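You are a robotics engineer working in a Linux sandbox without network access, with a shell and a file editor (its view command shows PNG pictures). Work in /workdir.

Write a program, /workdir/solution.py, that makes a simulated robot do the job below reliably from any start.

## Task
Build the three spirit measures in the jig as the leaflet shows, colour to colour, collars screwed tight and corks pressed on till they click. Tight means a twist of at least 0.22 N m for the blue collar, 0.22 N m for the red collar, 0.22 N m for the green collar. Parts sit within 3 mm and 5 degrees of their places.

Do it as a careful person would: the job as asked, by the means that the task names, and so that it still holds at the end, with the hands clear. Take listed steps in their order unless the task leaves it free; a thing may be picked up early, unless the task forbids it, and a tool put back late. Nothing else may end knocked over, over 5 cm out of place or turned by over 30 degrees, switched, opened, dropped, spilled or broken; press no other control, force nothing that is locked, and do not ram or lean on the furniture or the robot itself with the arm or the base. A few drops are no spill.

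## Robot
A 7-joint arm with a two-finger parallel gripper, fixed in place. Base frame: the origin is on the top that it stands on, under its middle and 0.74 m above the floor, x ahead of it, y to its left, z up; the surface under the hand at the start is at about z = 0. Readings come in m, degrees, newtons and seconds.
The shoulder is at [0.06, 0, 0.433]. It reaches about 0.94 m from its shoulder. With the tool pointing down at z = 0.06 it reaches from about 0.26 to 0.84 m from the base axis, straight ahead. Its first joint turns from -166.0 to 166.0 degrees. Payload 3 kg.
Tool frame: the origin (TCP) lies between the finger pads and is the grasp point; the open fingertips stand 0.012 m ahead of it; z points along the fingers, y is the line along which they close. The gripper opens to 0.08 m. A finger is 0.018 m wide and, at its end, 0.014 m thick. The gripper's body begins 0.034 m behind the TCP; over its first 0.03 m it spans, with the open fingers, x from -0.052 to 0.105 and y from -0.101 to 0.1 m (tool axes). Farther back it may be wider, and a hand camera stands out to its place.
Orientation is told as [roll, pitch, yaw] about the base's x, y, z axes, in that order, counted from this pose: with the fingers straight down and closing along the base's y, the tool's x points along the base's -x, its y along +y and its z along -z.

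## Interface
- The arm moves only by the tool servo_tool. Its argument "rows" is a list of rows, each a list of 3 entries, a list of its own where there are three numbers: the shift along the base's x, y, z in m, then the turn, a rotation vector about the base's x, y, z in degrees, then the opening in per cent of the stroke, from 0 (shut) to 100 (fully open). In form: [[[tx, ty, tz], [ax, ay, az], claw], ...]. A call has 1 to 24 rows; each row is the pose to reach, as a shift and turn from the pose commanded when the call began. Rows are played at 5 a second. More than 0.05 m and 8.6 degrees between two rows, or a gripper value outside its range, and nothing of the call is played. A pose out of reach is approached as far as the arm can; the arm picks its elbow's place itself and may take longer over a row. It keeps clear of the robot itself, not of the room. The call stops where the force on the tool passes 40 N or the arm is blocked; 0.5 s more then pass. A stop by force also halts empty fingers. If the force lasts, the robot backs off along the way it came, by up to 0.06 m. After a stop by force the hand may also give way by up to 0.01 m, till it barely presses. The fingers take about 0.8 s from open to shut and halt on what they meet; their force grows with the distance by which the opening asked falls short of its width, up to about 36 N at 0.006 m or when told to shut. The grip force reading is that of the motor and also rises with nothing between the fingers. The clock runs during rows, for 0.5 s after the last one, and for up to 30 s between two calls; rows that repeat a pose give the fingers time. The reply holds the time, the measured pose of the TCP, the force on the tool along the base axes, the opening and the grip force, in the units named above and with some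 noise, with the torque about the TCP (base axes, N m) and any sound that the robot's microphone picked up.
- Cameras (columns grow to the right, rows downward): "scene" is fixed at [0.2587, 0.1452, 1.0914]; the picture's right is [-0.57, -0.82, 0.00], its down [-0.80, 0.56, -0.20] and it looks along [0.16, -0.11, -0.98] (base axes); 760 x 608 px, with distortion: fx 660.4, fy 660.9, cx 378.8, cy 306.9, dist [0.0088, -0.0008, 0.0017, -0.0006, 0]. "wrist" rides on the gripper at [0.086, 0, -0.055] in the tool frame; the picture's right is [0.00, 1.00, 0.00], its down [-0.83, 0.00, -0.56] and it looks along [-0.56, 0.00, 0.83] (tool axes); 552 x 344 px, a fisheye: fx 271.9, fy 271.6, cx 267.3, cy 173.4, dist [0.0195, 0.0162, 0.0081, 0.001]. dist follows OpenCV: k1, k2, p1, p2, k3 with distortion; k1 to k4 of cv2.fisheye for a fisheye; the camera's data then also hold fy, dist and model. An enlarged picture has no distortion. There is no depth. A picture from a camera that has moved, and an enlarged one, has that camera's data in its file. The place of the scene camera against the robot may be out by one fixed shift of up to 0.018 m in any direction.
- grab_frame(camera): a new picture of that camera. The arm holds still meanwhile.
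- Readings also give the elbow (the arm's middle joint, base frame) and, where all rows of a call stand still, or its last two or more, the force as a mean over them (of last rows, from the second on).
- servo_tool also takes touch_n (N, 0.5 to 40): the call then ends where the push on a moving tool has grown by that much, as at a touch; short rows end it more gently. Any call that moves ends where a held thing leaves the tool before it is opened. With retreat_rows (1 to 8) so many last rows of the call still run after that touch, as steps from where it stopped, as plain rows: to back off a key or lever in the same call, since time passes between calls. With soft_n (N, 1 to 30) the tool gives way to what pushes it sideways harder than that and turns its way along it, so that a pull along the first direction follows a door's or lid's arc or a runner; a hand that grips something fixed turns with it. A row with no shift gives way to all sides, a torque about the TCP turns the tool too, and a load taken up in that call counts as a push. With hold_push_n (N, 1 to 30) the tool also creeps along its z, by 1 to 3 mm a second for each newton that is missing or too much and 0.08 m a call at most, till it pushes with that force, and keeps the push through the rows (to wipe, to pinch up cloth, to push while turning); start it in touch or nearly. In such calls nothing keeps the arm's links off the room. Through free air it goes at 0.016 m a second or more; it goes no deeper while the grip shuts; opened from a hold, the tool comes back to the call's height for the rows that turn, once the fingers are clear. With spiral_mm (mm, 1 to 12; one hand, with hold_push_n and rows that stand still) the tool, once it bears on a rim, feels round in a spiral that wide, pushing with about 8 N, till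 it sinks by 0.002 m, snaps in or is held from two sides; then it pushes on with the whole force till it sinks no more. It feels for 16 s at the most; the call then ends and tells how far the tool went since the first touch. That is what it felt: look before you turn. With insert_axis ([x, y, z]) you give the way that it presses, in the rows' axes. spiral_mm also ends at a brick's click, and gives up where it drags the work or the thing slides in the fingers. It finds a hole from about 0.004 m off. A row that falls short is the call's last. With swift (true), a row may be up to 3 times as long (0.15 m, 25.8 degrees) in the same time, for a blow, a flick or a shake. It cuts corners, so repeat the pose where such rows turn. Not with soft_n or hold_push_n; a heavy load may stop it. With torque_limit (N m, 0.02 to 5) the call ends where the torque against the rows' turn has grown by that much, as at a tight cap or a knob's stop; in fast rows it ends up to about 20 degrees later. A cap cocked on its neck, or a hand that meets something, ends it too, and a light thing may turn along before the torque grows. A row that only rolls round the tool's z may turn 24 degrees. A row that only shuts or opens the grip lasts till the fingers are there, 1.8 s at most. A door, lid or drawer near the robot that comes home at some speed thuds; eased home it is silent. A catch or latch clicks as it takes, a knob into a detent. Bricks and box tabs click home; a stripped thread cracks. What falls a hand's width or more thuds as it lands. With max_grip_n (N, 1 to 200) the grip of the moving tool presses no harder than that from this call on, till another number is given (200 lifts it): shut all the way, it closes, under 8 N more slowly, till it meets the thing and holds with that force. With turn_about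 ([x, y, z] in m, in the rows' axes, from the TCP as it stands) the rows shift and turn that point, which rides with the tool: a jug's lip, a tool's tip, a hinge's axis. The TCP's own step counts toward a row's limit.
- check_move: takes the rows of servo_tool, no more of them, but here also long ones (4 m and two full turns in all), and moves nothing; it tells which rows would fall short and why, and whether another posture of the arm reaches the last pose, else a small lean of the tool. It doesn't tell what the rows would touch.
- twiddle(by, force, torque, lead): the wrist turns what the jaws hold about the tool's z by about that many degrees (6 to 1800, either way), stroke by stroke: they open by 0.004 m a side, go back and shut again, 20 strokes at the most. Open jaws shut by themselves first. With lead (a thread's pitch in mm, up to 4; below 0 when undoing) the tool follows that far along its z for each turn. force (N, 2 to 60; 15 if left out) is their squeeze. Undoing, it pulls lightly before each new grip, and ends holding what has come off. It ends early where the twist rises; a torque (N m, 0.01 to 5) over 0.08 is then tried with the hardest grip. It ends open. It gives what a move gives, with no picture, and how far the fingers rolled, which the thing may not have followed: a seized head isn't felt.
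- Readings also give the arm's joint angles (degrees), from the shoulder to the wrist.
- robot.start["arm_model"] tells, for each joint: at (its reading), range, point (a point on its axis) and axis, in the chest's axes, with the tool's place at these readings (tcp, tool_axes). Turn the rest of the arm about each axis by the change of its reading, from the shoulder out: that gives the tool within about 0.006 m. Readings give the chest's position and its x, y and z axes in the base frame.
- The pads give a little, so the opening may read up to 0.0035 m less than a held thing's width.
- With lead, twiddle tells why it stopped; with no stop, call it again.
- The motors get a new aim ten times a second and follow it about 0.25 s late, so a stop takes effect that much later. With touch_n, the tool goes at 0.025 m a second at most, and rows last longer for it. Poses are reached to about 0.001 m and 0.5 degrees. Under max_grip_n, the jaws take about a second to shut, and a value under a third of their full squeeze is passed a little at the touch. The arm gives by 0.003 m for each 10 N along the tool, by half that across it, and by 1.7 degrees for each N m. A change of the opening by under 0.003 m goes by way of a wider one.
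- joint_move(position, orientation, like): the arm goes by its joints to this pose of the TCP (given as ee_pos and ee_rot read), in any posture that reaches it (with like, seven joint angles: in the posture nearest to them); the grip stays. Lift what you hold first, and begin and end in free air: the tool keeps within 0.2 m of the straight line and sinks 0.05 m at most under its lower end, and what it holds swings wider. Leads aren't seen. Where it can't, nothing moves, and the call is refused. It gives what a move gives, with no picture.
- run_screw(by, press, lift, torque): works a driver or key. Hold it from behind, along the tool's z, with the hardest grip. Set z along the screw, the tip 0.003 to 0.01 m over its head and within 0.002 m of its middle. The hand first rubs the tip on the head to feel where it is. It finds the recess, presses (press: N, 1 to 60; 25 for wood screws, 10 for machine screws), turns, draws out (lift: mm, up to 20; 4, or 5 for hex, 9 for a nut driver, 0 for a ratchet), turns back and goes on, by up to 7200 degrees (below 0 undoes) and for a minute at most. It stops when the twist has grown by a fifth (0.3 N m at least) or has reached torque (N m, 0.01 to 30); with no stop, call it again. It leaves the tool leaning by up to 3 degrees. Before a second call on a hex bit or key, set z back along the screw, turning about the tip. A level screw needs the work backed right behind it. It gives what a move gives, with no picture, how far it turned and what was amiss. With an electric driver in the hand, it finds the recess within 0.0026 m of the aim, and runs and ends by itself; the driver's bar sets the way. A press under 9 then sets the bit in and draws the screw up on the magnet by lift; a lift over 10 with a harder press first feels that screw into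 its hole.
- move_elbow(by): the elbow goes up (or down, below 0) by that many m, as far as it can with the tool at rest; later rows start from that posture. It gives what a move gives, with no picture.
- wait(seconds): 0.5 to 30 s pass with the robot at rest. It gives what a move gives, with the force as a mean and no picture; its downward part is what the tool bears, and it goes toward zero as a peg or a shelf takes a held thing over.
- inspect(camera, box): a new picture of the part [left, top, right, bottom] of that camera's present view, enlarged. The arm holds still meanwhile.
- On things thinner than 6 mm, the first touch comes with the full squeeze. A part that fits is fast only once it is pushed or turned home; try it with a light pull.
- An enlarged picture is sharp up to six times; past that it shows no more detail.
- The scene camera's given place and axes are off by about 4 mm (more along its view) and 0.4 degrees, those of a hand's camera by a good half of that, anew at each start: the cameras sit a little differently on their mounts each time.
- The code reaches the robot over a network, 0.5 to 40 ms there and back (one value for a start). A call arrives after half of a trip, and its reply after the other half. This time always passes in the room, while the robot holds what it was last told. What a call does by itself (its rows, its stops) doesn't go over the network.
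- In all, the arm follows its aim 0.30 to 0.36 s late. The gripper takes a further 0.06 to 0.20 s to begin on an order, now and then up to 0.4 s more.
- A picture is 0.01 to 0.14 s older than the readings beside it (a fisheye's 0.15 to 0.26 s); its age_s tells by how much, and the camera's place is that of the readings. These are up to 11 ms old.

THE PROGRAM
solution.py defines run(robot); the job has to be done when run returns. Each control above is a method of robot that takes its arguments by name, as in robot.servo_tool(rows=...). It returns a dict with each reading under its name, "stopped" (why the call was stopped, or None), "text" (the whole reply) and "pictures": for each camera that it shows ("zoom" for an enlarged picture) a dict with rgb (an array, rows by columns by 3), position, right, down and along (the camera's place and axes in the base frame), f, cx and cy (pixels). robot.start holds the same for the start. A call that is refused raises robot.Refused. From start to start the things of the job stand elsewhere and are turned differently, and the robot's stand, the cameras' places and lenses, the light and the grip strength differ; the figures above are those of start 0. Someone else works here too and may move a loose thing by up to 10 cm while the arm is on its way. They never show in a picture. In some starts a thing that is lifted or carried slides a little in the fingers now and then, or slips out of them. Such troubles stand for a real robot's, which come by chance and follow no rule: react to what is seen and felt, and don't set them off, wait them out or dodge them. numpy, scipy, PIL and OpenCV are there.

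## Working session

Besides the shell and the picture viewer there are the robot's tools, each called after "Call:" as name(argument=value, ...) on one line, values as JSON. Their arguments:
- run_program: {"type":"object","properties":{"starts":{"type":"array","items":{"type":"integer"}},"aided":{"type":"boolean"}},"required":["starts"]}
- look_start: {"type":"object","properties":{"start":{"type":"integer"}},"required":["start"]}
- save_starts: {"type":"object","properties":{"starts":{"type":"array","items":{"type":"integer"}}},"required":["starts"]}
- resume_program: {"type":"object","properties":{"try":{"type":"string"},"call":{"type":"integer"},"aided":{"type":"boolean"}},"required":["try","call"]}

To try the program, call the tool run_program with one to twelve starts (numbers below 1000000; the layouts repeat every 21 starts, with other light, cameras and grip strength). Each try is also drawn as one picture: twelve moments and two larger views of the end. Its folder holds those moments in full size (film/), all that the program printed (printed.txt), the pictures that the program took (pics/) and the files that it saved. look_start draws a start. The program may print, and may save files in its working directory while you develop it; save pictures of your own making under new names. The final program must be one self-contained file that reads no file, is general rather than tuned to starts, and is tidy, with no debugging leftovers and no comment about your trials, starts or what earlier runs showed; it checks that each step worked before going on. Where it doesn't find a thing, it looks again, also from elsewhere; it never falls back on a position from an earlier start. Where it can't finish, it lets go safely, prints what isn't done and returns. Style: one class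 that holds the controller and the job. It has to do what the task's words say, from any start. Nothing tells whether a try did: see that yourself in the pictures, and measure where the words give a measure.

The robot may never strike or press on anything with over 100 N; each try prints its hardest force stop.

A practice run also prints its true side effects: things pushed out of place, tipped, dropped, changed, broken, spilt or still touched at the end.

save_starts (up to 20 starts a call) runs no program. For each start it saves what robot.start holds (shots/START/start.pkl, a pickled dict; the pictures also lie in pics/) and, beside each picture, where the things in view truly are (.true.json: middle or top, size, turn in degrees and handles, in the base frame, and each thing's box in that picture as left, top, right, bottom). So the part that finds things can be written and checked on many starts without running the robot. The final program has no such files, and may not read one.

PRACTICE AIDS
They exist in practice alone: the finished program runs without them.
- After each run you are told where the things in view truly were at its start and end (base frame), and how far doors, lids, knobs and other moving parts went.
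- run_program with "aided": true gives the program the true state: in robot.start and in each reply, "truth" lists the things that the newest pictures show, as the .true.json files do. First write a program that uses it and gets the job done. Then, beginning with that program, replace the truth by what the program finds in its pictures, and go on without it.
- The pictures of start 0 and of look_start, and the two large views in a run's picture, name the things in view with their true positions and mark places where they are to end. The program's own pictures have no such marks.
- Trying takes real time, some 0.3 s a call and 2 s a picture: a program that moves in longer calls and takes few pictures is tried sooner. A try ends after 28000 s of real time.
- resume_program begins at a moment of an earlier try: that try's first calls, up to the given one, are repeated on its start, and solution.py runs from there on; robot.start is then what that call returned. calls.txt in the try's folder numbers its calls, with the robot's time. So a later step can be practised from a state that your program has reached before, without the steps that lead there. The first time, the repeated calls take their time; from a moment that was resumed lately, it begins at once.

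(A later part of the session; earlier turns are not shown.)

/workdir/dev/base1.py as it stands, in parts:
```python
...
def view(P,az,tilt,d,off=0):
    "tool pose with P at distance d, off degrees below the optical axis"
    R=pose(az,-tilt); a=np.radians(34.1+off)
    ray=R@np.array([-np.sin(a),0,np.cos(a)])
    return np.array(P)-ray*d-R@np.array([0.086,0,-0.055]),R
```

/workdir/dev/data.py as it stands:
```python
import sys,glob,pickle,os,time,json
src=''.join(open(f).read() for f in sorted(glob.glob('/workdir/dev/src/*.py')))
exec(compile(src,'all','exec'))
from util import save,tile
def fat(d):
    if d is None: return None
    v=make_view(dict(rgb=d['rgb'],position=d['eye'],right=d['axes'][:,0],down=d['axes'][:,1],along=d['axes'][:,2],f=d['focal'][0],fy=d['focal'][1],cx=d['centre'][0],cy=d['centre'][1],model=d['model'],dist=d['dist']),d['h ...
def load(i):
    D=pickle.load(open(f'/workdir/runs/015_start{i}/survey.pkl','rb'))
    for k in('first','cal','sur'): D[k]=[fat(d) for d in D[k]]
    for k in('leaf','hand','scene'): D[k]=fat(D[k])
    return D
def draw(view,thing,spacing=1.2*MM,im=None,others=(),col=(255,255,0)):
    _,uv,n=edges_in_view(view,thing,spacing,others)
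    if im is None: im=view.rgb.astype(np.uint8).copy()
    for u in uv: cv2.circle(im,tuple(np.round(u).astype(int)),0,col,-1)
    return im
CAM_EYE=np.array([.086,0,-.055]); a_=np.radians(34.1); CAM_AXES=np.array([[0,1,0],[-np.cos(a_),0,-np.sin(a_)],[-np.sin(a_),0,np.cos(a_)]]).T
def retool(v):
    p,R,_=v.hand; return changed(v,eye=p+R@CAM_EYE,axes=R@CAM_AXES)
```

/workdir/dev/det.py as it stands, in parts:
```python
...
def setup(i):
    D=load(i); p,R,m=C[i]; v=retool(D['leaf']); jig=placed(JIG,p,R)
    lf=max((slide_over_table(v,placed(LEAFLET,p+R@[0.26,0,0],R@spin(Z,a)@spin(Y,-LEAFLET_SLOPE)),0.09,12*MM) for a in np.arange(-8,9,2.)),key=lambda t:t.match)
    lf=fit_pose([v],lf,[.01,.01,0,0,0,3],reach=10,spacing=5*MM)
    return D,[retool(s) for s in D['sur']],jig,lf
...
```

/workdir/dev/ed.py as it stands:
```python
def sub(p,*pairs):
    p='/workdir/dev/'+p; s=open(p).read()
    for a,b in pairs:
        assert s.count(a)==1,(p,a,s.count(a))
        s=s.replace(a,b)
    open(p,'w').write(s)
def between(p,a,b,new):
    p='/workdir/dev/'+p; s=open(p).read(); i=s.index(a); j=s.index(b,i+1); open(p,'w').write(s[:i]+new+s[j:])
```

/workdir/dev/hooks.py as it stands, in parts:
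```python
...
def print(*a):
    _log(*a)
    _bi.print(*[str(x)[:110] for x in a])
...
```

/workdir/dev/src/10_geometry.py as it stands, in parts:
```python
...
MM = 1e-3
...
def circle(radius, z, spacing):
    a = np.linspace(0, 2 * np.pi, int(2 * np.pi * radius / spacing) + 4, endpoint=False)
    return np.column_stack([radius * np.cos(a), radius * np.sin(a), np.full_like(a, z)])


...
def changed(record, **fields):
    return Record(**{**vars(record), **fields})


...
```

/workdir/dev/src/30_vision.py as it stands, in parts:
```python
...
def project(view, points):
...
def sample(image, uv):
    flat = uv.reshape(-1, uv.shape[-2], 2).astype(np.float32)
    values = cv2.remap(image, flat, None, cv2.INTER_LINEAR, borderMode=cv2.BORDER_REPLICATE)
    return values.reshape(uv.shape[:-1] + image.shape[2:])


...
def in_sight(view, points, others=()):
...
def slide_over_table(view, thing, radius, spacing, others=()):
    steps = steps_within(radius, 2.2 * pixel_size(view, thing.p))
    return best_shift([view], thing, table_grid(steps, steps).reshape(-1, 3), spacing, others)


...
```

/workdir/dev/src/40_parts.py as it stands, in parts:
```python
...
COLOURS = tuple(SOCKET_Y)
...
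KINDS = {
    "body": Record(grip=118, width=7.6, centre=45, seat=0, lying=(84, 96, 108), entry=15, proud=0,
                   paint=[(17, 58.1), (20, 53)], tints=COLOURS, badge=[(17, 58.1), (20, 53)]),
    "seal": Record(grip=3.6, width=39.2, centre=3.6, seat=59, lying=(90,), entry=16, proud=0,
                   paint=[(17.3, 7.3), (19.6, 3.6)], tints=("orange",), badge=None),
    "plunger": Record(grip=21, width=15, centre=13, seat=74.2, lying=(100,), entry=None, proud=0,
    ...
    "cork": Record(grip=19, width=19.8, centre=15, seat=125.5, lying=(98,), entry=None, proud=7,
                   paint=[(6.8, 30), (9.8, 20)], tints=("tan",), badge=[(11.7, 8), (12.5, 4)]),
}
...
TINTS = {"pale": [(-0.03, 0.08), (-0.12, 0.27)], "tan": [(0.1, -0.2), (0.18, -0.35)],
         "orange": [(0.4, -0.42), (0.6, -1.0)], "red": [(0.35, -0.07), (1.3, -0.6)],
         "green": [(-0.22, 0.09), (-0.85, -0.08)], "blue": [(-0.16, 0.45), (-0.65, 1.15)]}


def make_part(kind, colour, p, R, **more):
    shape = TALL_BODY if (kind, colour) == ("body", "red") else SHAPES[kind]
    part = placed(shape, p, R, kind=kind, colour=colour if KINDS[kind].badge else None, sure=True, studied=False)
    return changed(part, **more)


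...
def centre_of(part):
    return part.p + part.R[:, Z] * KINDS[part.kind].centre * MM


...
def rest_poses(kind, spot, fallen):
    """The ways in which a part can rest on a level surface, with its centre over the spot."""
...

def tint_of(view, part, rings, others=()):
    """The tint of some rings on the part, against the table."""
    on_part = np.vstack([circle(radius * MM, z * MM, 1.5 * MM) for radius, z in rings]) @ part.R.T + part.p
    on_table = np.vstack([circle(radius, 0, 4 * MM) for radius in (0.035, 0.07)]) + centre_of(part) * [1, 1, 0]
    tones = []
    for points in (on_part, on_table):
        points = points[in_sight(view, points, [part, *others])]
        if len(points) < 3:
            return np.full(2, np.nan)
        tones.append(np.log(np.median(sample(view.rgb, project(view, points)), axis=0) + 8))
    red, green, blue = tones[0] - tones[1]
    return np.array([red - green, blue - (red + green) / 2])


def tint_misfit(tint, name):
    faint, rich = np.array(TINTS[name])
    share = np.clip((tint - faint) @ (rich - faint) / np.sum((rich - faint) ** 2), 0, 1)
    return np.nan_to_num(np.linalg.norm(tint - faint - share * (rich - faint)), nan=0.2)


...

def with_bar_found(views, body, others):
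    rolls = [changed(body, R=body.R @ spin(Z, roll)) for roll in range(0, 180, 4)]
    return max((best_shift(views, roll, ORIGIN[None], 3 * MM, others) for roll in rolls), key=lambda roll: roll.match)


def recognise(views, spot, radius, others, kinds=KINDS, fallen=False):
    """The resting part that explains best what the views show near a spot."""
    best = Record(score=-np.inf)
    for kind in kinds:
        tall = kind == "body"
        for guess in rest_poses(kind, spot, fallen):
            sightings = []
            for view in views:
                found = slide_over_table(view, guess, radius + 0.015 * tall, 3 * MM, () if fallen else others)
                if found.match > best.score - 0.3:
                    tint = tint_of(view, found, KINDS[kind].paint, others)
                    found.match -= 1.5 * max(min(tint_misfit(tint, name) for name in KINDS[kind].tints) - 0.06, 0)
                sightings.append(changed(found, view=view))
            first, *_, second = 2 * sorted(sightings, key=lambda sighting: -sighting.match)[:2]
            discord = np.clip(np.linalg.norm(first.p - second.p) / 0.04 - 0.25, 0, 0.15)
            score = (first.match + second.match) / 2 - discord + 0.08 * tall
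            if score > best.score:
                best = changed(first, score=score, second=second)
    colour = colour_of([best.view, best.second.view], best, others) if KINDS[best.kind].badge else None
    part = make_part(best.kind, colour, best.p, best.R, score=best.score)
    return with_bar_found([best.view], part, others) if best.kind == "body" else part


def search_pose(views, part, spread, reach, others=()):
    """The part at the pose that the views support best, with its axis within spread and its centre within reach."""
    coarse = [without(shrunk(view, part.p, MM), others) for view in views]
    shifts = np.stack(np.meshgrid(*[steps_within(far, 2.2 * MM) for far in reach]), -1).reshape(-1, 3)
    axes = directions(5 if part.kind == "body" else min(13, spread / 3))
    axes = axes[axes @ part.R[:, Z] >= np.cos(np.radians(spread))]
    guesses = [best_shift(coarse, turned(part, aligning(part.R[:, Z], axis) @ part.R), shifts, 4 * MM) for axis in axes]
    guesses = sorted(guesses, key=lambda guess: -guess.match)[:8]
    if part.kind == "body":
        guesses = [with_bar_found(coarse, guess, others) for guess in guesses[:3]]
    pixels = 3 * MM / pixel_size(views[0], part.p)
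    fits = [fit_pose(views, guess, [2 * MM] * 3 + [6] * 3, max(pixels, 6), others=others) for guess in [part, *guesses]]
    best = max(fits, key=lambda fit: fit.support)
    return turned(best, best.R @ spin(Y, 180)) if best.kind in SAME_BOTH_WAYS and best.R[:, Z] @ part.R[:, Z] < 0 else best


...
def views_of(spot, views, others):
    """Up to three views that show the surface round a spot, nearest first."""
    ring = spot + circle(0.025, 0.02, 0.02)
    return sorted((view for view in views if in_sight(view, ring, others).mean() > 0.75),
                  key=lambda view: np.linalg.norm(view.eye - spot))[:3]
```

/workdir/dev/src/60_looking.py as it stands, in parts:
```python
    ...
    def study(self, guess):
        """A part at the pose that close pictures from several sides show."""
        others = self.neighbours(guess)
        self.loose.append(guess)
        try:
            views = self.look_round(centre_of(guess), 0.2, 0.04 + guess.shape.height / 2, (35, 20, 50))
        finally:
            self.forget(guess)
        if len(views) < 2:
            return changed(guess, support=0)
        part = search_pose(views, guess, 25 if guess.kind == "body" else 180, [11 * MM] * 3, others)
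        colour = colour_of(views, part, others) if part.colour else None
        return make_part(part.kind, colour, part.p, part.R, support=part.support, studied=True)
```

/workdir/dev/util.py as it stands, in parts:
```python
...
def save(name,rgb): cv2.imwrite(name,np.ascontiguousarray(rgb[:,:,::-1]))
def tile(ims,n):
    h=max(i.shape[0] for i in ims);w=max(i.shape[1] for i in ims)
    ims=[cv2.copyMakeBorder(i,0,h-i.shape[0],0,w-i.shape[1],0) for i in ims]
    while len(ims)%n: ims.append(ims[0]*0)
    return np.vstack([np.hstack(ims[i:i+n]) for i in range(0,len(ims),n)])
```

```bash
cd /workdir/dev && cat > t6.py <<'E'
from det import *
exec(compile(src,'all','exec'))
ims=[]
for i in range(10):
    D,V,jig,lf=setup(i); fx=[jig,stand,lf]
    for T in D['truth']:
        if 'cork' not in T['name']: continue
        spot=np.array(T['centre'])*[1,1,0]; sh=views_of(spot,V,fx); out=[]
        for v in sh[:2]:
            f=slide_over_table(v,next(rest_poses('cork',spot,False)),0.016,3*MM,fx)
            out.append([np.round(tint_of(v,f,r,fx),2).tolist() for r in ([(11.7,8)],[(12.5,4)],[(11.7,8),(12.5,4)])])
            u=project(v,centre_of(f)).astype(int); c=v.rgb[max(u[1]-25,0):u[1]+25,max(u[0]-25,0):u[0]+25].astype(np.uint8)
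            if v is sh[0]: ims.append(cv2.resize(c,(200,200),interpolation=cv2.INTER_CUBIC))
        print(i,T['name'][:5],out)
save('/tmp/a.png',tile(ims,8))
E
python t6.py
```

```text
0 blue  [[[0.05000000074505806, 0.1899999976158142], [0.0, 0.23000000417232513], [0.05000000074505806, 0.18000000715255737]], [[-0.14000000059604645, 0.5699999928474426], [-0.07000000029802322, 0.25999999046325684], [-0.07000000029802322, 0.46000000834465027]]]
1 blue  [[[-0.07999999821186066, 0.33000001311302185], [-0.03999999910593033, 0.14000000059604645], [-0.07000000029802322, 0.25999999046325684]], [[-0.10999999940395355, 0.3400000035762787], [-0.03999999910593033, 0.11999999731779099], [-0.05999999865889549, 0.25]]]
2 blue  [[[-0.2199999988079071, 0.4399999976158142], [-0.07999999821186066, 0.20000000298023224], [-0.09000000357627869, 0.30000001192092896]], [[-0.09000000357627869, 0.36000001430511475], [-0.029999999329447746, 0.10000000149011612], [-0.07000000029802322, 0.2199999988079071]]]
3 blue  [[[-0.10999999940395355, 0.3499999940395355], [-0.14000000059604645, 0.38999998569488525], [-0.12999999523162842, 0.3700000047683716]], [[-0.11999999731779099, 0.5], [-0.03999999910593033, 0.1899999976158142], [-0.05999999865889549, 0.28999999165534973]]]
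4 blue  [[[-0.10999999940395355, 0.47999998927116394], [-0.10000000149011612, 0.2800000011920929], [-0.03999999910593033, 0.33000001311302185]], [[-0.14000000059604645, 0.5299999713897705], [-0.07999999821186066, 0.20999999344348907], [-0.05000000074505806, 0.3400000035762787]]]
4 red c [[[0.3499999940395355, -0.2199999988079071], [0.3499999940395355, -0.14000000059604645], [0.3499999940395355, -0.1899999976158142]]]
5 blue  [[[-0.07000000029802322, 0.2800000011920929], [-0.05000000074505806, 0.20000000298023224], [-0.07000000029802322, 0.23999999463558197]], [[-0.07999999821186066, 0.4300000071525574], [-0.09000000357627869, 0.4000000059604645], [-0.09000000357627869, 0.4099999964237213]]]
6 blue  [[[-0.029999999329447746, 0.23999999463558197], [-0.019999999552965164, 0.10000000149011612], [-0.029999999329447746, 0.18000000715255737]], [[-0.009999999776482582, 0.49000000953674316], [-0.17000000178813934, 0.5199999809265137], [-0.10999999940395355, 0.47999998927116394]]]
7 blue  [[[0.0, 0.11999999731779099], [-0.10999999940395355, 0.44999998807907104], [-0.10000000149011612, 0.33000001311302185]], [[-0.10000000149011612, 0.3700000047683716], [-0.029999999329447746, 0.15000000596046448], [-0.029999999329447746, 0.30000001192092896]]]
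8 blue  [[[-0.029999999329447746, 0.3499999940395355], [-0.029999999329447746, 0.12999999523162842], [-0.019999999552965164, 0.20999999344348907]], [[-0.07000000029802322, 0.5600000023841858], [-0.05999999865889549, 0.2800000011920929], [-0.10999999940395355, 0.4300000071525574]]]
9 blue  [[[-0.03999999910593033, 0.27000001072883606], [-0.10999999940395355, 0.3700000047683716], [-0.05999999865889549, 0.2800000011920929]], [[-0.12999999523162842, 0.36000001430511475], [-0.07000000029802322, 0.3199999928474426], [-0.07000000029802322, 0.25]]]
```

View /tmp/a.png

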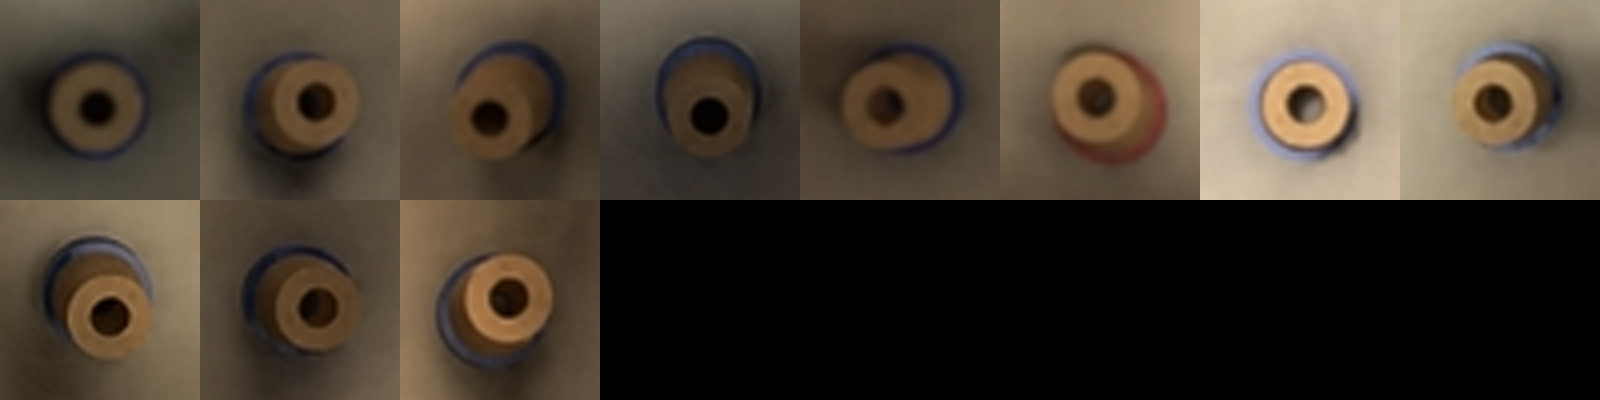

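```bash
cd /workdir/dev && python - <<'E'
from ed import *
between('src/40_parts.py','def tint_of','def with_bar_found','''def tints_on(view, part, rings, others):
    """The tints, against the table, of the visible points of some rings on the part."""
    on_part = np.vstack([circle(radius * MM, z * MM, 1.5 * MM) for radius, z in rings]) @ part.R.T + part.p
    on_table = np.vstack([circle(radius, 0, 4 * MM) for radius in (0.035, 0.07)]) + centre_of(part) * [1, 1, 0]
    on_part, on_table = (points[in_sight(view, points, [part, *others])] for points in (on_part, on_table))
    if min(len(on_part), len(on_table)) < 3:
        return np.zeros((1, 2))
    on_part, on_table = (np.log(sample(view.rgb, project(view, points)) + 8) for points in (on_part, on_table))
    red, green, blue = (on_part - np.median(on_table, axis=0)).T
    return np.column_stack([red - green, blue - (red + green) / 2])


def paint_misfit(view, part, others):
    """How far the part's tint in the view is from all those that its kind can have."""
    tint = np.median(tints_on(view, part, KINDS[part.kind].paint, others), axis=0)
    faint, rich = np.array([TINTS[name] for name in KINDS[part.kind].tints]).transpose(1, 0, 2)
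    share = np.clip(((tint - faint) * (rich - faint)).sum(1) / ((rich - faint) ** 2).sum(1), 0, 1)
    return np.linalg.norm(tint - faint - share[:, None] * (rich - faint), axis=1).min()


def colour_of(views, part, others):
    """The colour of the measure that the part belongs to, or None if it goes with any."""
    if KINDS[part.kind].badge is None:
        return None
    tints = np.vstack([tints_on(view, part, KINDS[part.kind].badge, others) for view in views])
    return max(COLOURS, key=lambda colour: np.percentile(tints @ HUES[colour], 85))


''')
sub('src/40_parts.py',('''                    tint = tint_of(view, found, KINDS[kind].paint, others)
                    found.match -= 1.5 * max(min(tint_misfit(tint, name) for name in KINDS[kind].tints) - 0.06, 0)
''','''                    found.match -= 1.5 * max(paint_misfit(view, found, others) - 0.06, 0)
'''),("    colour = colour_of([best.view, best.second.view], best, others) if KINDS[best.kind].badge else None\n","    colour = colour_of([best.view, best.second.view], best, others)\n"),
("badge=[(11.7, 8), (12.5, 4)]","badge=[(11.2, 8), (12.4, 8), (12.5, 4)]"),
('''(-0.65, 1.15)]}
''','''(-0.65, 1.15)]}
# The directions in which a tint tells for each colour; neither the table nor a cork's tan leans along any of them.
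HUES = {"blue": (0.2, 0.7), "red": (0.89, 0.46), "green": (-0.89, -0.46)}
'''))
sub('src/60_looking.py',('''        colour = colour_of(views, part, others) if part.colour else None
        return make_part(part.kind, colour, part.p''','''        return make_part(part.kind, colour_of(views, part, others), part.p'''))
E
cat >> det3.py <<'E'
    o=[]
    for p in P:
        if p.colour:
            t=np.vstack([tints_on(v,p,KINDS[p.kind].badge,s.fixtures) for v in views_of(p.p,V,s.fixtures)[:2]]); e=sorted(np.percentile(t@HUES[c],85) for c in COLOURS); o.append(f'{p.kind[:3]} {p.colour[0]} {e[2]:.2f}/{e[1]:.2f}')
    print('    ',sorted(o))
E
python build.py; (python det3.py 0 1 2 3 4 > /tmp/a.txt 2>&1 & python det3.py 5 6 7 8 9 > /tmp/b.txt 2>&1; wait); cat /tmp/a.txt /tmp/b.txt
```

```text
0 19 19 23.4 6.0 maxerr 3.6 [] missing {} extra {} unsure [] lowest [('tube', 0.66), ('tube', 0.66), ('tube', 0.65)]
     ['bod b 0.51/0.09', 'bod g 0.53/0.01', 'bod r 0.47/0.02', 'col b 0.56/0.06', 'col g 0.78/-0.12', 'col r 0.76/-0.07', 'cor b 0.33/0.14', 'cor g 0.25/-0.02', 'cor r 0.42/-0.04']
1 19 19 19.1 5.8 maxerr 3.1 [] missing {} extra {} unsure [] lowest [('tube', 0.67), ('plunger', 0.6), ('tube', 0.57)]
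     ['bod b 0.57/0.10', 'bod g 0.44/-0.04', 'bod r 0.74/-0.05', 'col b 0.47/0.07', 'col g 0.53/-0.06', 'col r 0.72/-0.01', 'cor b 0.29/0.13', 'cor g 0.26/-0.01', 'cor r 0.26/-0.03']
2 19 19 20.4 6.1 maxerr 2.1 [] missing {} extra {} unsure [] lowest [('cork', 0.61), ('tube', 0.57), ('tube', 0.52)]
     ['bod b 0.64/0.08', 'bod g 0.52/0.02', 'bod r 0.77/0.05', 'col b 0.49/0.08', 'col g 0.75/-0.08', 'col r 0.63/0.03', 'cor b 0.31/0.13', 'cor g 0.25/0.01', 'cor r 0.27/0.00']
3 19 19 20.5 6.4 maxerr 3.1 [] missing {} extra {} unsure [] lowest [('plunger', 0.71), ('tube', 0.7), ('tube', 0.69)]
     ['bod b 0.55/0.09', 'bod g 0.56/-0.07', 'bod r 0.84/-0.04', 'col b 0.61/0.07', 'col g 0.48/-0.05', 'col r 0.62/0.00', 'cor b 0.20/0.11', 'cor g 0.56/-0.08', 'cor r 0.31/0.04']
4 19 19 28.2 6.2 maxerr 5.9 [] missing {} extra {} unsure [] lowest [('tube', 0.7), ('tube', 0.68), ('tube', 0.67)]
     ['bod b 0.61/0.09', 'bod g 0.55/-0.04', 'bod r 0.84/-0.05', 'col b 0.40/0.07', 'col g 0.69/-0.09', 'col r 0.74/-0.03', 'cor b 0.35/0.15', 'cor g 0.30/0.01', 'cor r 0.29/-0.03']
5 19 19 21.2 6.1 maxerr 3.2 [] missing {} extra {} unsure [] lowest [('tube', 0.71), ('tube', 0.65), ('tube', 0.58)]
     ['bod b 0.46/0.09', 'bod g 0.56/0.03', 'bod r 0.76/-0.06', 'col b 0.48/0.08', 'col g 0.34/-0.02', 'col r 0.56/-0.01', 'cor b 0.32/0.12', 'cor g 0.25/0.00', 'cor r 0.31/-0.02']
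6 19 19 20.1 5.7 maxerr 2.7 [] missing {} extra {} unsure [] lowest [('tube', 0.67), ('tube', 0.63), ('tube', 0.61)]
     ['bod b 0.60/0.07', 'bod g 0.51/-0.05', 'bod r 0.66/-0.01', 'col b 0.51/0.06', 'col g 0.60/-0.13', 'col r 0.61/-0.03', 'cor b 0.37/0.12', 'cor g 0.30/-0.01', 'cor r 0.28/-0.00']
7 19 19 20.9 6.0 maxerr 10.5 [] missing {} extra {} unsure [] lowest [('tube', 0.66), ('cork', 0.64), ('tube', 0.57)]
     ['bod b 0.39/0.08', 'bod g 0.58/-0.01', 'bod r 0.57/-0.01', 'col b 0.59/0.05', 'col g 0.59/-0.11', 'col r 0.56/0.04', 'cor b 0.05/0.04', 'cor g 0.11/0.01', 'cor r 0.24/-0.00']
8 19 19 21.8 6.7 maxerr 5.3 [] missing {} extra {} unsure [] lowest [('tube', 0.66), ('tube', 0.61), ('tube', 0.54)]
     ['bod b 0.58/0.08', 'bod g 0.61/-0.11', 'bod r 0.80/-0.04', 'col b 0.47/0.09', 'col g 0.57/-0.08', 'col r 0.58/0.02', 'cor b 0.31/0.14', 'cor g 0.23/0.00', 'cor r 0.23/0.00']
9 19 19 21.6 6.6 maxerr 3.2 [] missing {} extra {} unsure [] lowest [('tube', 0.66), ('tube', 0.64), ('tube', 0.6)]
     ['bod b 0.53/0.08', 'bod g 0.61/-0.00', 'bod r 0.74/-0.04', 'col b 0.51/0.07', 'col g 0.73/-0.12', 'col r 0.64/-0.02', 'cor b 0.26/0.11', 'cor g 0.45/-0.09', 'cor r 0.43/-0.03']
```

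```bash
cd /workdir/dev && python - <<'E'
from ed import *
between('src/40_parts.py','def colour_of','def with_bar_found','''def colour_of(sightings, others):
    """The colour of the measure that a part belongs to, from its poses in some views; None if it goes with any."""
    badge = KINDS[sightings[0].kind].badge
    if badge is None:
        return None
    tints = np.vstack([tints_on(sighting.view, sighting, badge, others) for sighting in sightings])
    return max(COLOURS, key=lambda colour: np.percentile(tints @ HUES[colour], 85))


''')
between('src/40_parts.py','            first, *_, second','def search_pose','''            sightings = sorted(sightings, key=lambda sighting: -sighting.match)[:2]
            discord = np.clip(np.linalg.norm(sightings[0].p - sightings[-1].p) / 0.04 - 0.25, 0, 0.15)
            score = np.mean([sighting.match for sighting in sightings]) - discord + 0.08 * tall
            if score > best.score:
                best = changed(sightings[0], score=score, sightings=sightings)
    part = make_part(best.kind, colour_of(best.sightings, others), best.p, best.R, score=best.score)
    return with_bar_found([best.view], part, others) if best.kind == "body" else part


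''')
sub('src/60_looking.py',('''        return make_part(part.kind, colour_of(views, part, others), part.p''','''        colour = colour_of([changed(part, view=view) for view in views], others)
        return make_part(part.kind, colour, part.p'''))
E
python det3.py 7 | head -1; python build.py
```

```text
7 19 19 22.2 6.1 maxerr 10.5 [] missing {} extra {} unsure [] lowest [('tube', 0.66), ('cork', 0.64), ('tube', 0.57)]
```

Call:
run_program(starts=[1,3,5,7], aided=true)

```text
start 1: the program ran to its end; ended at 1895 s after 803 calls; force stops 0; side effects: none; picture: runs/022_start1/film.png
truly, at the start (base frame, m): blue valve body middle [0.413, 0.428, 0.075], turned 48.0 degrees; seal ring middle [0.549, 0.557, 0.004], turned -37.0 degrees; plunger middle [0.259, 0.783, 0.013], turned 26.0 degrees; sight tube middle [0.244, 0.02, 0.022], turned 85.0 degrees; red valve body middle [0.349, 0.794, 0.082], turned -1.0 degrees; seal ring middle [0.152, 0.652, 0.004], turned -92.0 degrees; plunger middle [0.071, 0.73, 0.013], turned -37.0 degrees; sight tube middle [0.463, 0.268, 0.022], turned 154.0 degrees; spacer ring middle [0.385, 0.335, 0.011], turned -31.0 degrees; green valve body middle [0.259, 0.479, 0.075], turned 79.0 degrees; seal ring middle [0.447, 0.551, 0.004], turned -46.0 degrees; plunger middle [0.264, 0.567, 0.013], turned 165.0 degrees; sight tube middle [0.539, 0.0, 0.022], turned -165.0 degrees; blue collar middle [0.259, -0.073, 0.007], turned 136.0 degrees; blue cork middle [0.366, -0.044, 0.015], turned 40.0 degrees; red collar middle [0.35, -0.152, 0.007], turned 149.0 degrees
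truly, at the end (base frame, m): blue valve body middle [0.264, 0.395, 0.083], turned 90.0 degrees; seal ring middle [0.266, 0.205, 0.071], turned 164.0 degrees; plunger middle [0.266, 0.205, 0.095], turned -173.0 degrees; sight tube middle [0.265, 0.3, 0.097], turned -65.0 degrees; red valve body middle [0.265, 0.3, 0.09], turned 90.0 degrees; seal ring middle [0.265, 0.3, 0.071], turned 106.0 degrees; plunger middle [0.265, 0.3, 0.095], turned -57.0 degrees; sight tube middle [0.264, 0.395, 0.097], turned -177.0 degrees; spacer ring middle [0.265, 0.3, 0.123], turned -80.0 degrees; green valve body middle [0.266, 0.205, 0.083], turned 91.0 degrees; seal ring middle [0.264, 0.395, 0.071], turned -106.0 degrees; plunger middle [0.265, 0.395, 0.095], turned 156.0 degrees; sight tube middle [0.266, 0.204, 0.097], turned -28.0 degrees; blue collar middle [0.264, 0.395, 0.126], turned -59.0 degrees; blue cork middle [0.264, 0.395, 0.149], turned -163.0 degrees; red collar middle [0.265, 0.3, 0.141], turned -174.0 degrees
red seal: the seal caught on its way down
red seal: the seal caught on its way down
red seal: the seal caught on its way down
green seal: the seal caught on its way down
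blue plunger: the plunger is not in the fingers
The three measures are built.
real 2052 s cpu 384

start 3: the program ran to its end; ended at 1906 s after 736 calls; force stops 0; side effects: none; picture: runs/022_start3/film.png
truly, at the start (base frame, m): blue valve body middle [0.607, -0.042, 0.075], turned 97.0 degrees; seal ring middle [0.31, 0.121, 0.004], turned -86.0 degrees; plunger middle [0.509, -0.095, 0.013], turned -41.0 degrees; sight tube middle [0.19, -0.378, 0.022], turned -95.0 degrees; red valve body middle [0.853, 0.075, 0.082], turned 168.0 degrees; seal ring middle [0.629, 0.198, 0.004], turned -88.0 degrees; plunger middle [0.536, 0.048, 0.013], turned 5.0 degrees; sight tube middle [0.214, -0.225, 0.022], turned -6.0 degrees; spacer ring middle [0.311, -0.23, 0.011], turned 21.0 degrees; green valve body middle [0.703, 0.065, 0.075], turned 48.0 degrees; seal ring middle [0.373, 0.254, 0.004], turned -155.0 degrees; plunger middle [0.487, 0.293, 0.013], turned -142.0 degrees; sight tube middle [0.394, -0.173, 0.022], turned -41.0 degrees; blue collar middle [0.43, -0.117, 0.007], turned -62.0 degrees; blue cork middle [0.396, -0.266, 0.015], turned 177.0 degrees; red collar middle [0.278, -0.145, 0.007], turned -1.0 degrees
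truly, at the end (base frame, m): blue valve body middle [0.467, 0.092, 0.083], turned 46.0 degrees; seal ring middle [0.467, 0.092, 0.071], turned -80.0 degrees; plunger middle [0.4, 0.025, 0.095], turned -26.0 degrees; sight tube middle [0.333, -0.043, 0.097], turned -149.0 degrees; red valve body middle [0.399, 0.025, 0.09], turned 46.0 degrees; seal ring middle [0.333, -0.043, 0.071], turned -71.0 degrees; plunger middle [0.467, 0.092, 0.095], turned 80.0 degrees; sight tube middle [0.4, 0.025, 0.097], turned -152.0 degrees; spacer ring middle [0.399, 0.025, 0.123], turned 67.0 degrees; green valve body middle [0.333, -0.043, 0.083], turned 45.0 degrees; seal ring middle [0.4, 0.025, 0.071], turned 100.0 degrees; plunger middle [0.333, -0.043, 0.095], turned -79.0 degrees; sight tube middle [0.467, 0.092, 0.097], turned 25.0 degrees; blue collar middle [0.467, 0.092, 0.126], turned -14.0 degrees; blue cork middle [0.467, 0.092, 0.149], turned -118.0 degrees; red collar middle [0.399, 0.025, 0.141], turned -70.0 degrees
green seal: the seal caught on its way down
red tube: the tube is not in the fingers
The three measures are built.
real 2141 s cpu 539

start 5: the program ran to its end; ended at 1486 s after 582 calls; force stops 0; side effects: none; picture: runs/022_start5/film.png
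truly, at the start (base frame, m): blue valve body middle [0.572, 0.043, 0.075], turned 139.0 degrees; seal ring middle [0.596, -0.069, 0.004], turned -111.0 degrees; plunger middle [0.508, 0.174, 0.013], turned -64.0 degrees; sight tube middle [0.08, -0.41, 0.022], turned 12.0 degrees; red valve body middle [0.781, 0.02, 0.082], turned -130.0 degrees; seal ring middle [0.686, 0.247, 0.004], turned 131.0 degrees; plunger middle [0.459, -0.053, 0.013], turned -54.0 degrees; sight tube middle [0.185, -0.204, 0.022], turned 63.0 degrees; spacer ring middle [0.413, -0.117, 0.011], turned -98.0 degrees; green valve body middle [0.637, 0.152, 0.075], turned -101.0 degrees; seal ring middle [0.643, 0.308, 0.004], turned -40.0 degrees; plunger middle [0.566, 0.199, 0.013], turned -167.0 degrees; sight tube middle [0.276, -0.311, 0.022], turned 173.0 degrees; blue collar middle [0.129, -0.266, 0.007], turned 9.0 degrees; blue cork middle [0.417, -0.206, 0.015], turned 52.0 degrees; red collar middle [0.264, 0.104, 0.007], turned 34.0 degrees
truly, at the end (base frame, m): blue valve body middle [0.432, 0.056, 0.083], turned -134.0 degrees; seal ring middle [0.432, 0.056, 0.071], turned -153.0 degrees; plunger middle [0.364, -0.011, 0.095], turned -117.0 degrees; sight tube middle [0.297, -0.078, 0.097], turned -83.0 degrees; red valve body middle [0.365, -0.011, 0.09], turned -134.0 degrees; seal ring middle [0.364, -0.012, 0.071], turned 156.0 degrees; plunger middle [0.432, 0.056, 0.095], turned 82.0 degrees; sight tube middle [0.432, 0.056, 0.097], turned 30.0 degrees; spacer ring middle [0.364, -0.012, 0.123], turned -12.0 degrees; green valve body middle [0.297, -0.078, 0.083], turned -134.0 degrees; seal ring middle [0.297, -0.078, 0.071], turned -25.0 degrees; plunger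 middle [0.297, -0.078, 0.095], turned -13.0 degrees; sight tube middle [0.365, -0.011, 0.097], turned 179.0 degrees; blue collar middle [0.432, 0.056, 0.126], turned -65.0 degrees; blue cork middle [0.432, 0.056, 0.149], turned 48.0 degrees; red collar middle [0.365, -0.011, 0.141], turned -10.0 degrees
red seal: the seal caught on its way down
green collar: there is no way to the collar
green collar: there is no way to the collar
green collar: there is no way to the collar
green collar: there is no way to the collar
green collar: there is no way to the collar
green collar: there is no way to the collar
green collar: there is no way to the collar
green collar: there is no way to the collar
green collar: there is no way to the collar
green collar: there is no way to the collar
blue cork: the cork is not in the fingers
Not done: green collar, green cork
real 1781 s cpu 518

start 7: the program ran to its end; ended at 1680 s after 656 calls; force stops 0; side effects: none; picture: runs/022_start7/film.png
truly, at the start (base frame, m): blue valve body middle [0.322, 0.171, 0.075], turned -146.0 degrees; seal ring middle [0.544, 0.219, 0.004], turned 4.0 degrees; plunger middle [0.512, 0.022, 0.013], turned 93.0 degrees; sight tube middle [0.221, 0.037, 0.022], turned -167.0 degrees; red valve body middle [0.542, 0.354, 0.082], turned 165.0 degrees; seal ring middle [0.625, 0.016, 0.004], turned -50.0 degrees; plunger middle [0.634, 0.227, 0.013], turned -78.0 degrees; sight tube middle [0.233, -0.213, 0.022], turned -158.0 degrees; spacer ring middle [0.381, -0.154, 0.011], turned 105.0 degrees; green valve body middle [0.485, -0.124, 0.075], turned -172.0 degrees; seal ring middle [0.811, 0.067, 0.004], turned -109.0 degrees; plunger middle [0.778, -0.02, 0.013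], turned -32.0 degrees; sight tube middle [0.338, -0.309, 0.022], turned -63.0 degrees; blue collar middle [0.134, -0.304, 0.007], turned 10.0 degrees; blue cork middle [0.268, -0.335, 0.015], turned 37.0 degrees; red collar middle [0.13, -0.197, 0.007], turned -125.0 degrees
truly, at the end (base frame, m): blue valve body middle [0.396, 0.021, 0.083], turned 46.0 degrees; seal ring middle [0.328, -0.046, 0.071], turned -140.0 degrees; plunger middle [0.397, 0.021, 0.095], turned 130.0 degrees; sight tube middle [0.396, 0.021, 0.097], turned 29.0 degrees; red valve body middle [0.328, -0.046, 0.09], turned 46.0 degrees; seal ring middle [0.396, 0.021, 0.071], turned -134.0 degrees; plunger middle [0.328, -0.046, 0.095], turned -132.0 degrees; sight tube middle [0.328, -0.046, 0.097], turned -122.0 degrees; spacer ring middle [0.329, -0.046, 0.123], turned -169.0 degrees; green valve body middle [0.262, -0.113, 0.083], turned -134.0 degrees; seal ring middle [0.262, -0.114, 0.071], turned 66.0 degrees; plunger middle [0.262, -0.113, 0.095], turned 117.0 degrees; sight tube middle [0.263, -0.113, 0.097], turned -178.0 degrees; blue collar middle [0.396, 0.021, 0.126], turned -78.0 degrees; blue cork middle [0.396, 0.021, 0.149], turned 51.0 degrees; red collar middle [0.328, -0.046, 0.141], turned -119.0 degrees
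The three measures are built.
real 2108 s cpu 665
```

```bash
cd /workdir/runs; awk '/===== blue seal/,/===== red plunger/' 022_start1/log.txt | cut -c1-260
```

```text
[130 262] ===== blue seal call 130
[135 290]     way fetch 210 cost 8.4 gap 9 tilt 46 fall 0 [ 66  63  -2  77 -48  65 -44]
[138 293]     recognise seal None 0.96 [0.  0.4 0. ]
[138 293]     fit012 sight_part seal p [446.4 550.8   0. ] d [-0.  -0.1  0. ] rot [0. 0. 0.] sup 0.97
[145 309]     way deliver 18 cost 0.4 gap 47 tilt 46 fall 0 [ 67  31   0 113  -9  82  -8]
[147 310]     fit013 measure_load seal p [-12.4  -0.   11.4] d [-0.2 -0.  -0.1] rot [-0.1  0.  -0. ] sup 0.97
[147 310]     fit014 measure_body body p [265.4 395.2   8. ] d [0.4 0.3 0. ] rot [ 0.   0.1 -0.2] sup 0.76
[151 319] servo_tool STOP stopped in row 6: touch None [0.265, 0.3948, 0.0838] [0.1, -0.6, 1.7] 0.0374
[151 319]   let go seal  [265, 395, 71] lean 0 force [0.1, -0.6, 1.7] w 0.0374
[156 325]     fit015 glance_at seal p [265.1 395.3  66.6] d [-0.4  0.1 -0.4] rot [-1.4 -0.1  0. ] sup 0.93
[156 325] ===== red seal call 156
[158 343]     way fetch 232 cost 9.8 gap 9 tilt 46 fall 0 [ 93  63  -2  76 -44  69 -41]
[161 345]     recognise seal None 0.96 [ 0.  -0.4  0. ]
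[161 345]     fit016 sight_part seal p [151.4 651.5   0. ] d [0.1 0.1 0. ] rot [0. 0. 0.] sup 0.95
[166 360]     way deliver 1 cost 3.4 gap 7 tilt 46 fall 0 [ 60  15 -17 139  35  70  16]
[168 361]     fit017 measure_load seal p [-14.2   0.   14.2] d [-2.3  0.   2.7] rot [-0.   0.6 -0. ] sup 0.94
[168 361]     fit018 measure_body body p [265.2 299.6   8. ] d [-0.4 -0.   0. ] rot [-0.  -0.1 -0.3] sup 0.70
[171 369] servo_tool STOP stopped in row 4: touch None [0.2647, 0.2998, 0.0988] [-1.1, 0.0, -0.9] 0.0364
[172 371] red seal: the seal caught on its way down
[173 371]     at [0.267 0.3   0.213] 0.0364
[175 375]     way deliver 1 cost 3.5 gap 5 tilt 45 fall 0 [ 45  13  -3 140  32  67  19]
[177 376]     fit019 measure_load seal p [-14.2   0.   14. ] d [-0.  -0.  -0.2] rot [-0.  -1.1 -0. ] sup 0.92
[177 376]     fit020 measure_body body p [265.3 299.7   8. ] d [0.1 0.1 0. ] rot [ 0.  -0.1  0.1] sup 0.70
[194 400] servo_tool STOP stopped in row 4: touch None [0.2661, 0.3009, 0.0996] [0.1, -0.2, -1.1] 0.0364
[195 401] red seal: the seal caught on its way down
[196 401]     at [0.264 0.298 0.213] 0.0364
[198 406]     way deliver 1 cost 3.1 gap 6 tilt 46 fall 0 [ 43  14  -1 139  32  68  19]
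[200 407]     fit021 measure_load seal p [-14.2   0.   14. ] d [ 0.  0. -0.] rot [-0.  -0.1 -0. ] sup 0.92
[200 407]     fit022 measure_body body p [265.4 299.7   8. ] d [0.1 0.  0. ] rot [-0.   0.1 -0.1] sup 0.77
[209 422] servo_tool STOP stopped in row 4: touch None [0.2661, 0.3012, 0.0997] [0.4, -0.9, -0.5] 0.0364
[210 424] red seal: the seal caught on its way down
[211 424]     at [0.266 0.298 0.211] 0.0364
[214 434]     way set_down 170 cost 0.4 gap 20 tilt 40 fall 0 [ 70  40   9 120   7  59  13]
[215 437] servo_tool STOP stopped in row 3: touch None [0.1041, 0.4204, 0.0221] [0.0, -0.9, 0.8] 0.0364
[215 437]   let go seal  [105, 422, 6] lean 7 force [0.0, -0.9, 0.8] w 0.0364
[229 459]     candidates 3 ['seal'] 11 ['seal  [105, 422, 4] lean 0 0.95', 'seal  [200, 311, 28] lean 90 0.00', 'seal  [199, 322, 28] lean 90 -0.04', 'seal  [265, 323, 42] lean 90 -0.34'] lowest [] unsure [] 20s
[239 495]     fit023 study seal p [105.  421.4   0.6] d [-0.4 -0.5  0.6] rot [ -0.   -0.3 123.8] sup 0.88
[239 495]     search_pose study 3 seal  [105, 421, 4] lean 0 sup 0.88 15s
[239 495]       truth seal ring [0.105, 0.422, 0.004] yaw 165.0 tilt 0
[241 530]     way fetch 212 cost 10.0 gap 10 tilt 46 fall 0 [ 69  44   9 114   8  66  13]
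[247 543]     way deliver 1 cost 3.3 gap 6 tilt 46 fall 0 [ 59  15 -16 139  35  69  16]
[249 544]     fit024 measure_load seal p [-10.5  -0.   10.3] d [-0.1 -0.  -0.1] rot [-0. -0. -0.] sup 0.92
[249 544]     fit025 measure_body body p [265.3 299.7   8. ] d [-0.1  0.   0. ] rot [ 0.  -0.  -0.1] sup 0.66
[252 552] servo_tool STOP stopped in row 6: touch None [0.2656, 0.2999, 0.082] [-0.3, -0.6, 2.1] 0.0369
[252 552]   let go seal  [265, 300, 71] lean 0 force [-0.3, -0.6, 2.1] w 0.0369
[257 558]     fit026 glance_at seal p [265.1 299.9  67.4] d [-0.2  0.2  0.4] rot [-0.3  3.2  0. ] sup 0.86
[257 558] ===== green seal call 257
[260 575]     way fetch 42 cost 7.3 gap 9 tilt 46 fall 0 [ 65  70 -12  67 -45  54 -59]
[263 578]     recognise seal None 0.95 [0.4 0.  0. ]
[263 578]     fit027 sight_part seal p [549.1 556.8   0. ] d [-0.  -0.2  0. ] rot [0. 0. 0.] sup 0.96
[270 594]     way deliver 9 cost 0.9 gap 23 tilt 46 fall 0 [ 41   9 -10 152  33  63  13]
[272 595]     fit028 measure_load seal p [-11.8  -0.   12. ] d [ 0.2 -0.  -0.2] rot [0.1 0.  0. ] sup 0.96
[272 595]     fit029 measure_body body p [265.4 205.1   8. ] d [0.2 0.1 0. ] rot [0.1 0.1 0.4] sup 0.75
[279 607] servo_tool STOP stopped in row 4: touch None [0.2653, 0.2059, 0.0969] [-0.7, 0.3, -0.4] 0.0375
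[280 609] green seal: the seal caught on its way down
[281 609]     at [0.265 0.205 0.194] 0.0375
[283 613]     way deliver 9 cost 0.2 gap 23 tilt 46 fall 0 [ 39   9  -8 152  33  63  13]
[285 614]     fit030 measure_load seal p [-11.8  -0.1  11.9] d [-0.  -0.  -0.1] rot [ 0.1 -1.4  0. ] sup 0.95
[285 614]     fit031 measure_body body p [264.8 205.1   8. ] d [-0.6  0.   0. ] rot [ 0.  -0.1 -0.3] sup 0.77
[288 622] servo_tool STOP stopped in row 6: touch None [0.2657, 0.2062, 0.0837] [0.0, -1.0, 0.2] 0.0375
[288 622]   let go seal  [265, 206, 71] lean 0 force [0.0, -1.0, 0.2] w 0.0375
[293 627]     fit032 glance_at seal p [265.  205.9  66.6] d [ 0.2  0.9 -0.4] rot [-0.4  0.9 -0. ] sup 0.90
[293 627] ===== blue plunger call 293
[295 634]     way fetch 36 cost 1.3 gap 31 tilt 0 fall 0 [ 70  43   0 112   0  25  10]
[298 636]     recognise plunger None 0.85 [0.  0.4 0. ]
[298 636]     fit033 sight_part plunger p [264.3 567.1   0. ] d [0.1 0.1 0. ] rot [0. 0. 0.] sup 0.86
[302 645] blue plunger: the plunger is not in the fingers
[303 645]     at [0.264 0.567 0.087] 0.0
[314 663]     candidates 3 ['plunger'] 10 ['plunger  [214, 518, 13] lean 0 0.84', 'plunger  [245, 447, 32] lean 100 0.37', 'plunger  [287, 438, 18] lean 100 0.36', 'plunger  [242, 377, 32] lean 100 0.33'] lowest [] unsure [] 24s
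[325 705]     fit034 study plunger p [214.3 517.9   0.3] d [ 0.7 -0.3  0.3] rot [ 0.2 -0.1  0. ] sup 0.70
[325 705]     search_pose study 3 plunger  [214, 518, 13] lean 0 sup 0.70 13s
[325 705]       truth plunger [0.214, 0.518, 0.013] yaw 169.0 tilt 0
[326 721]     way fetch 34 cost 1.0 gap 18 tilt 0 fall 0 [  74   37   -1  125    1   18 -161]
[333 733]     way deliver 27 cost 0.8 gap 26 tilt 0 fall 15 [  63    9   -1  148    1   24 -158]
[335 735]     fit035 measure_load plunger p [ 0.6  0.  28.9] d [-0.2  0.   0.1] rot [-0.  0.  0.] sup 0.78
[335 735]     fit036 measure_body body p [265.2 394.7   8. ] d [-0.2 -0.5  0. ] rot [-0.  -0.2 -0.2] sup 0.80
[340 743]   let go plunger  [264, 395, 111] lean 0 force [-0.3, -0.1, -0.7] w 0.0135
[345 748]     fit037 glance_at plunger p [264.7 394.5  82.8] d [-0.4 -0.2  0.6] rot [-0.2  0.1  0. ] sup 0.90
[345 748] ===== red plunger call 345
```

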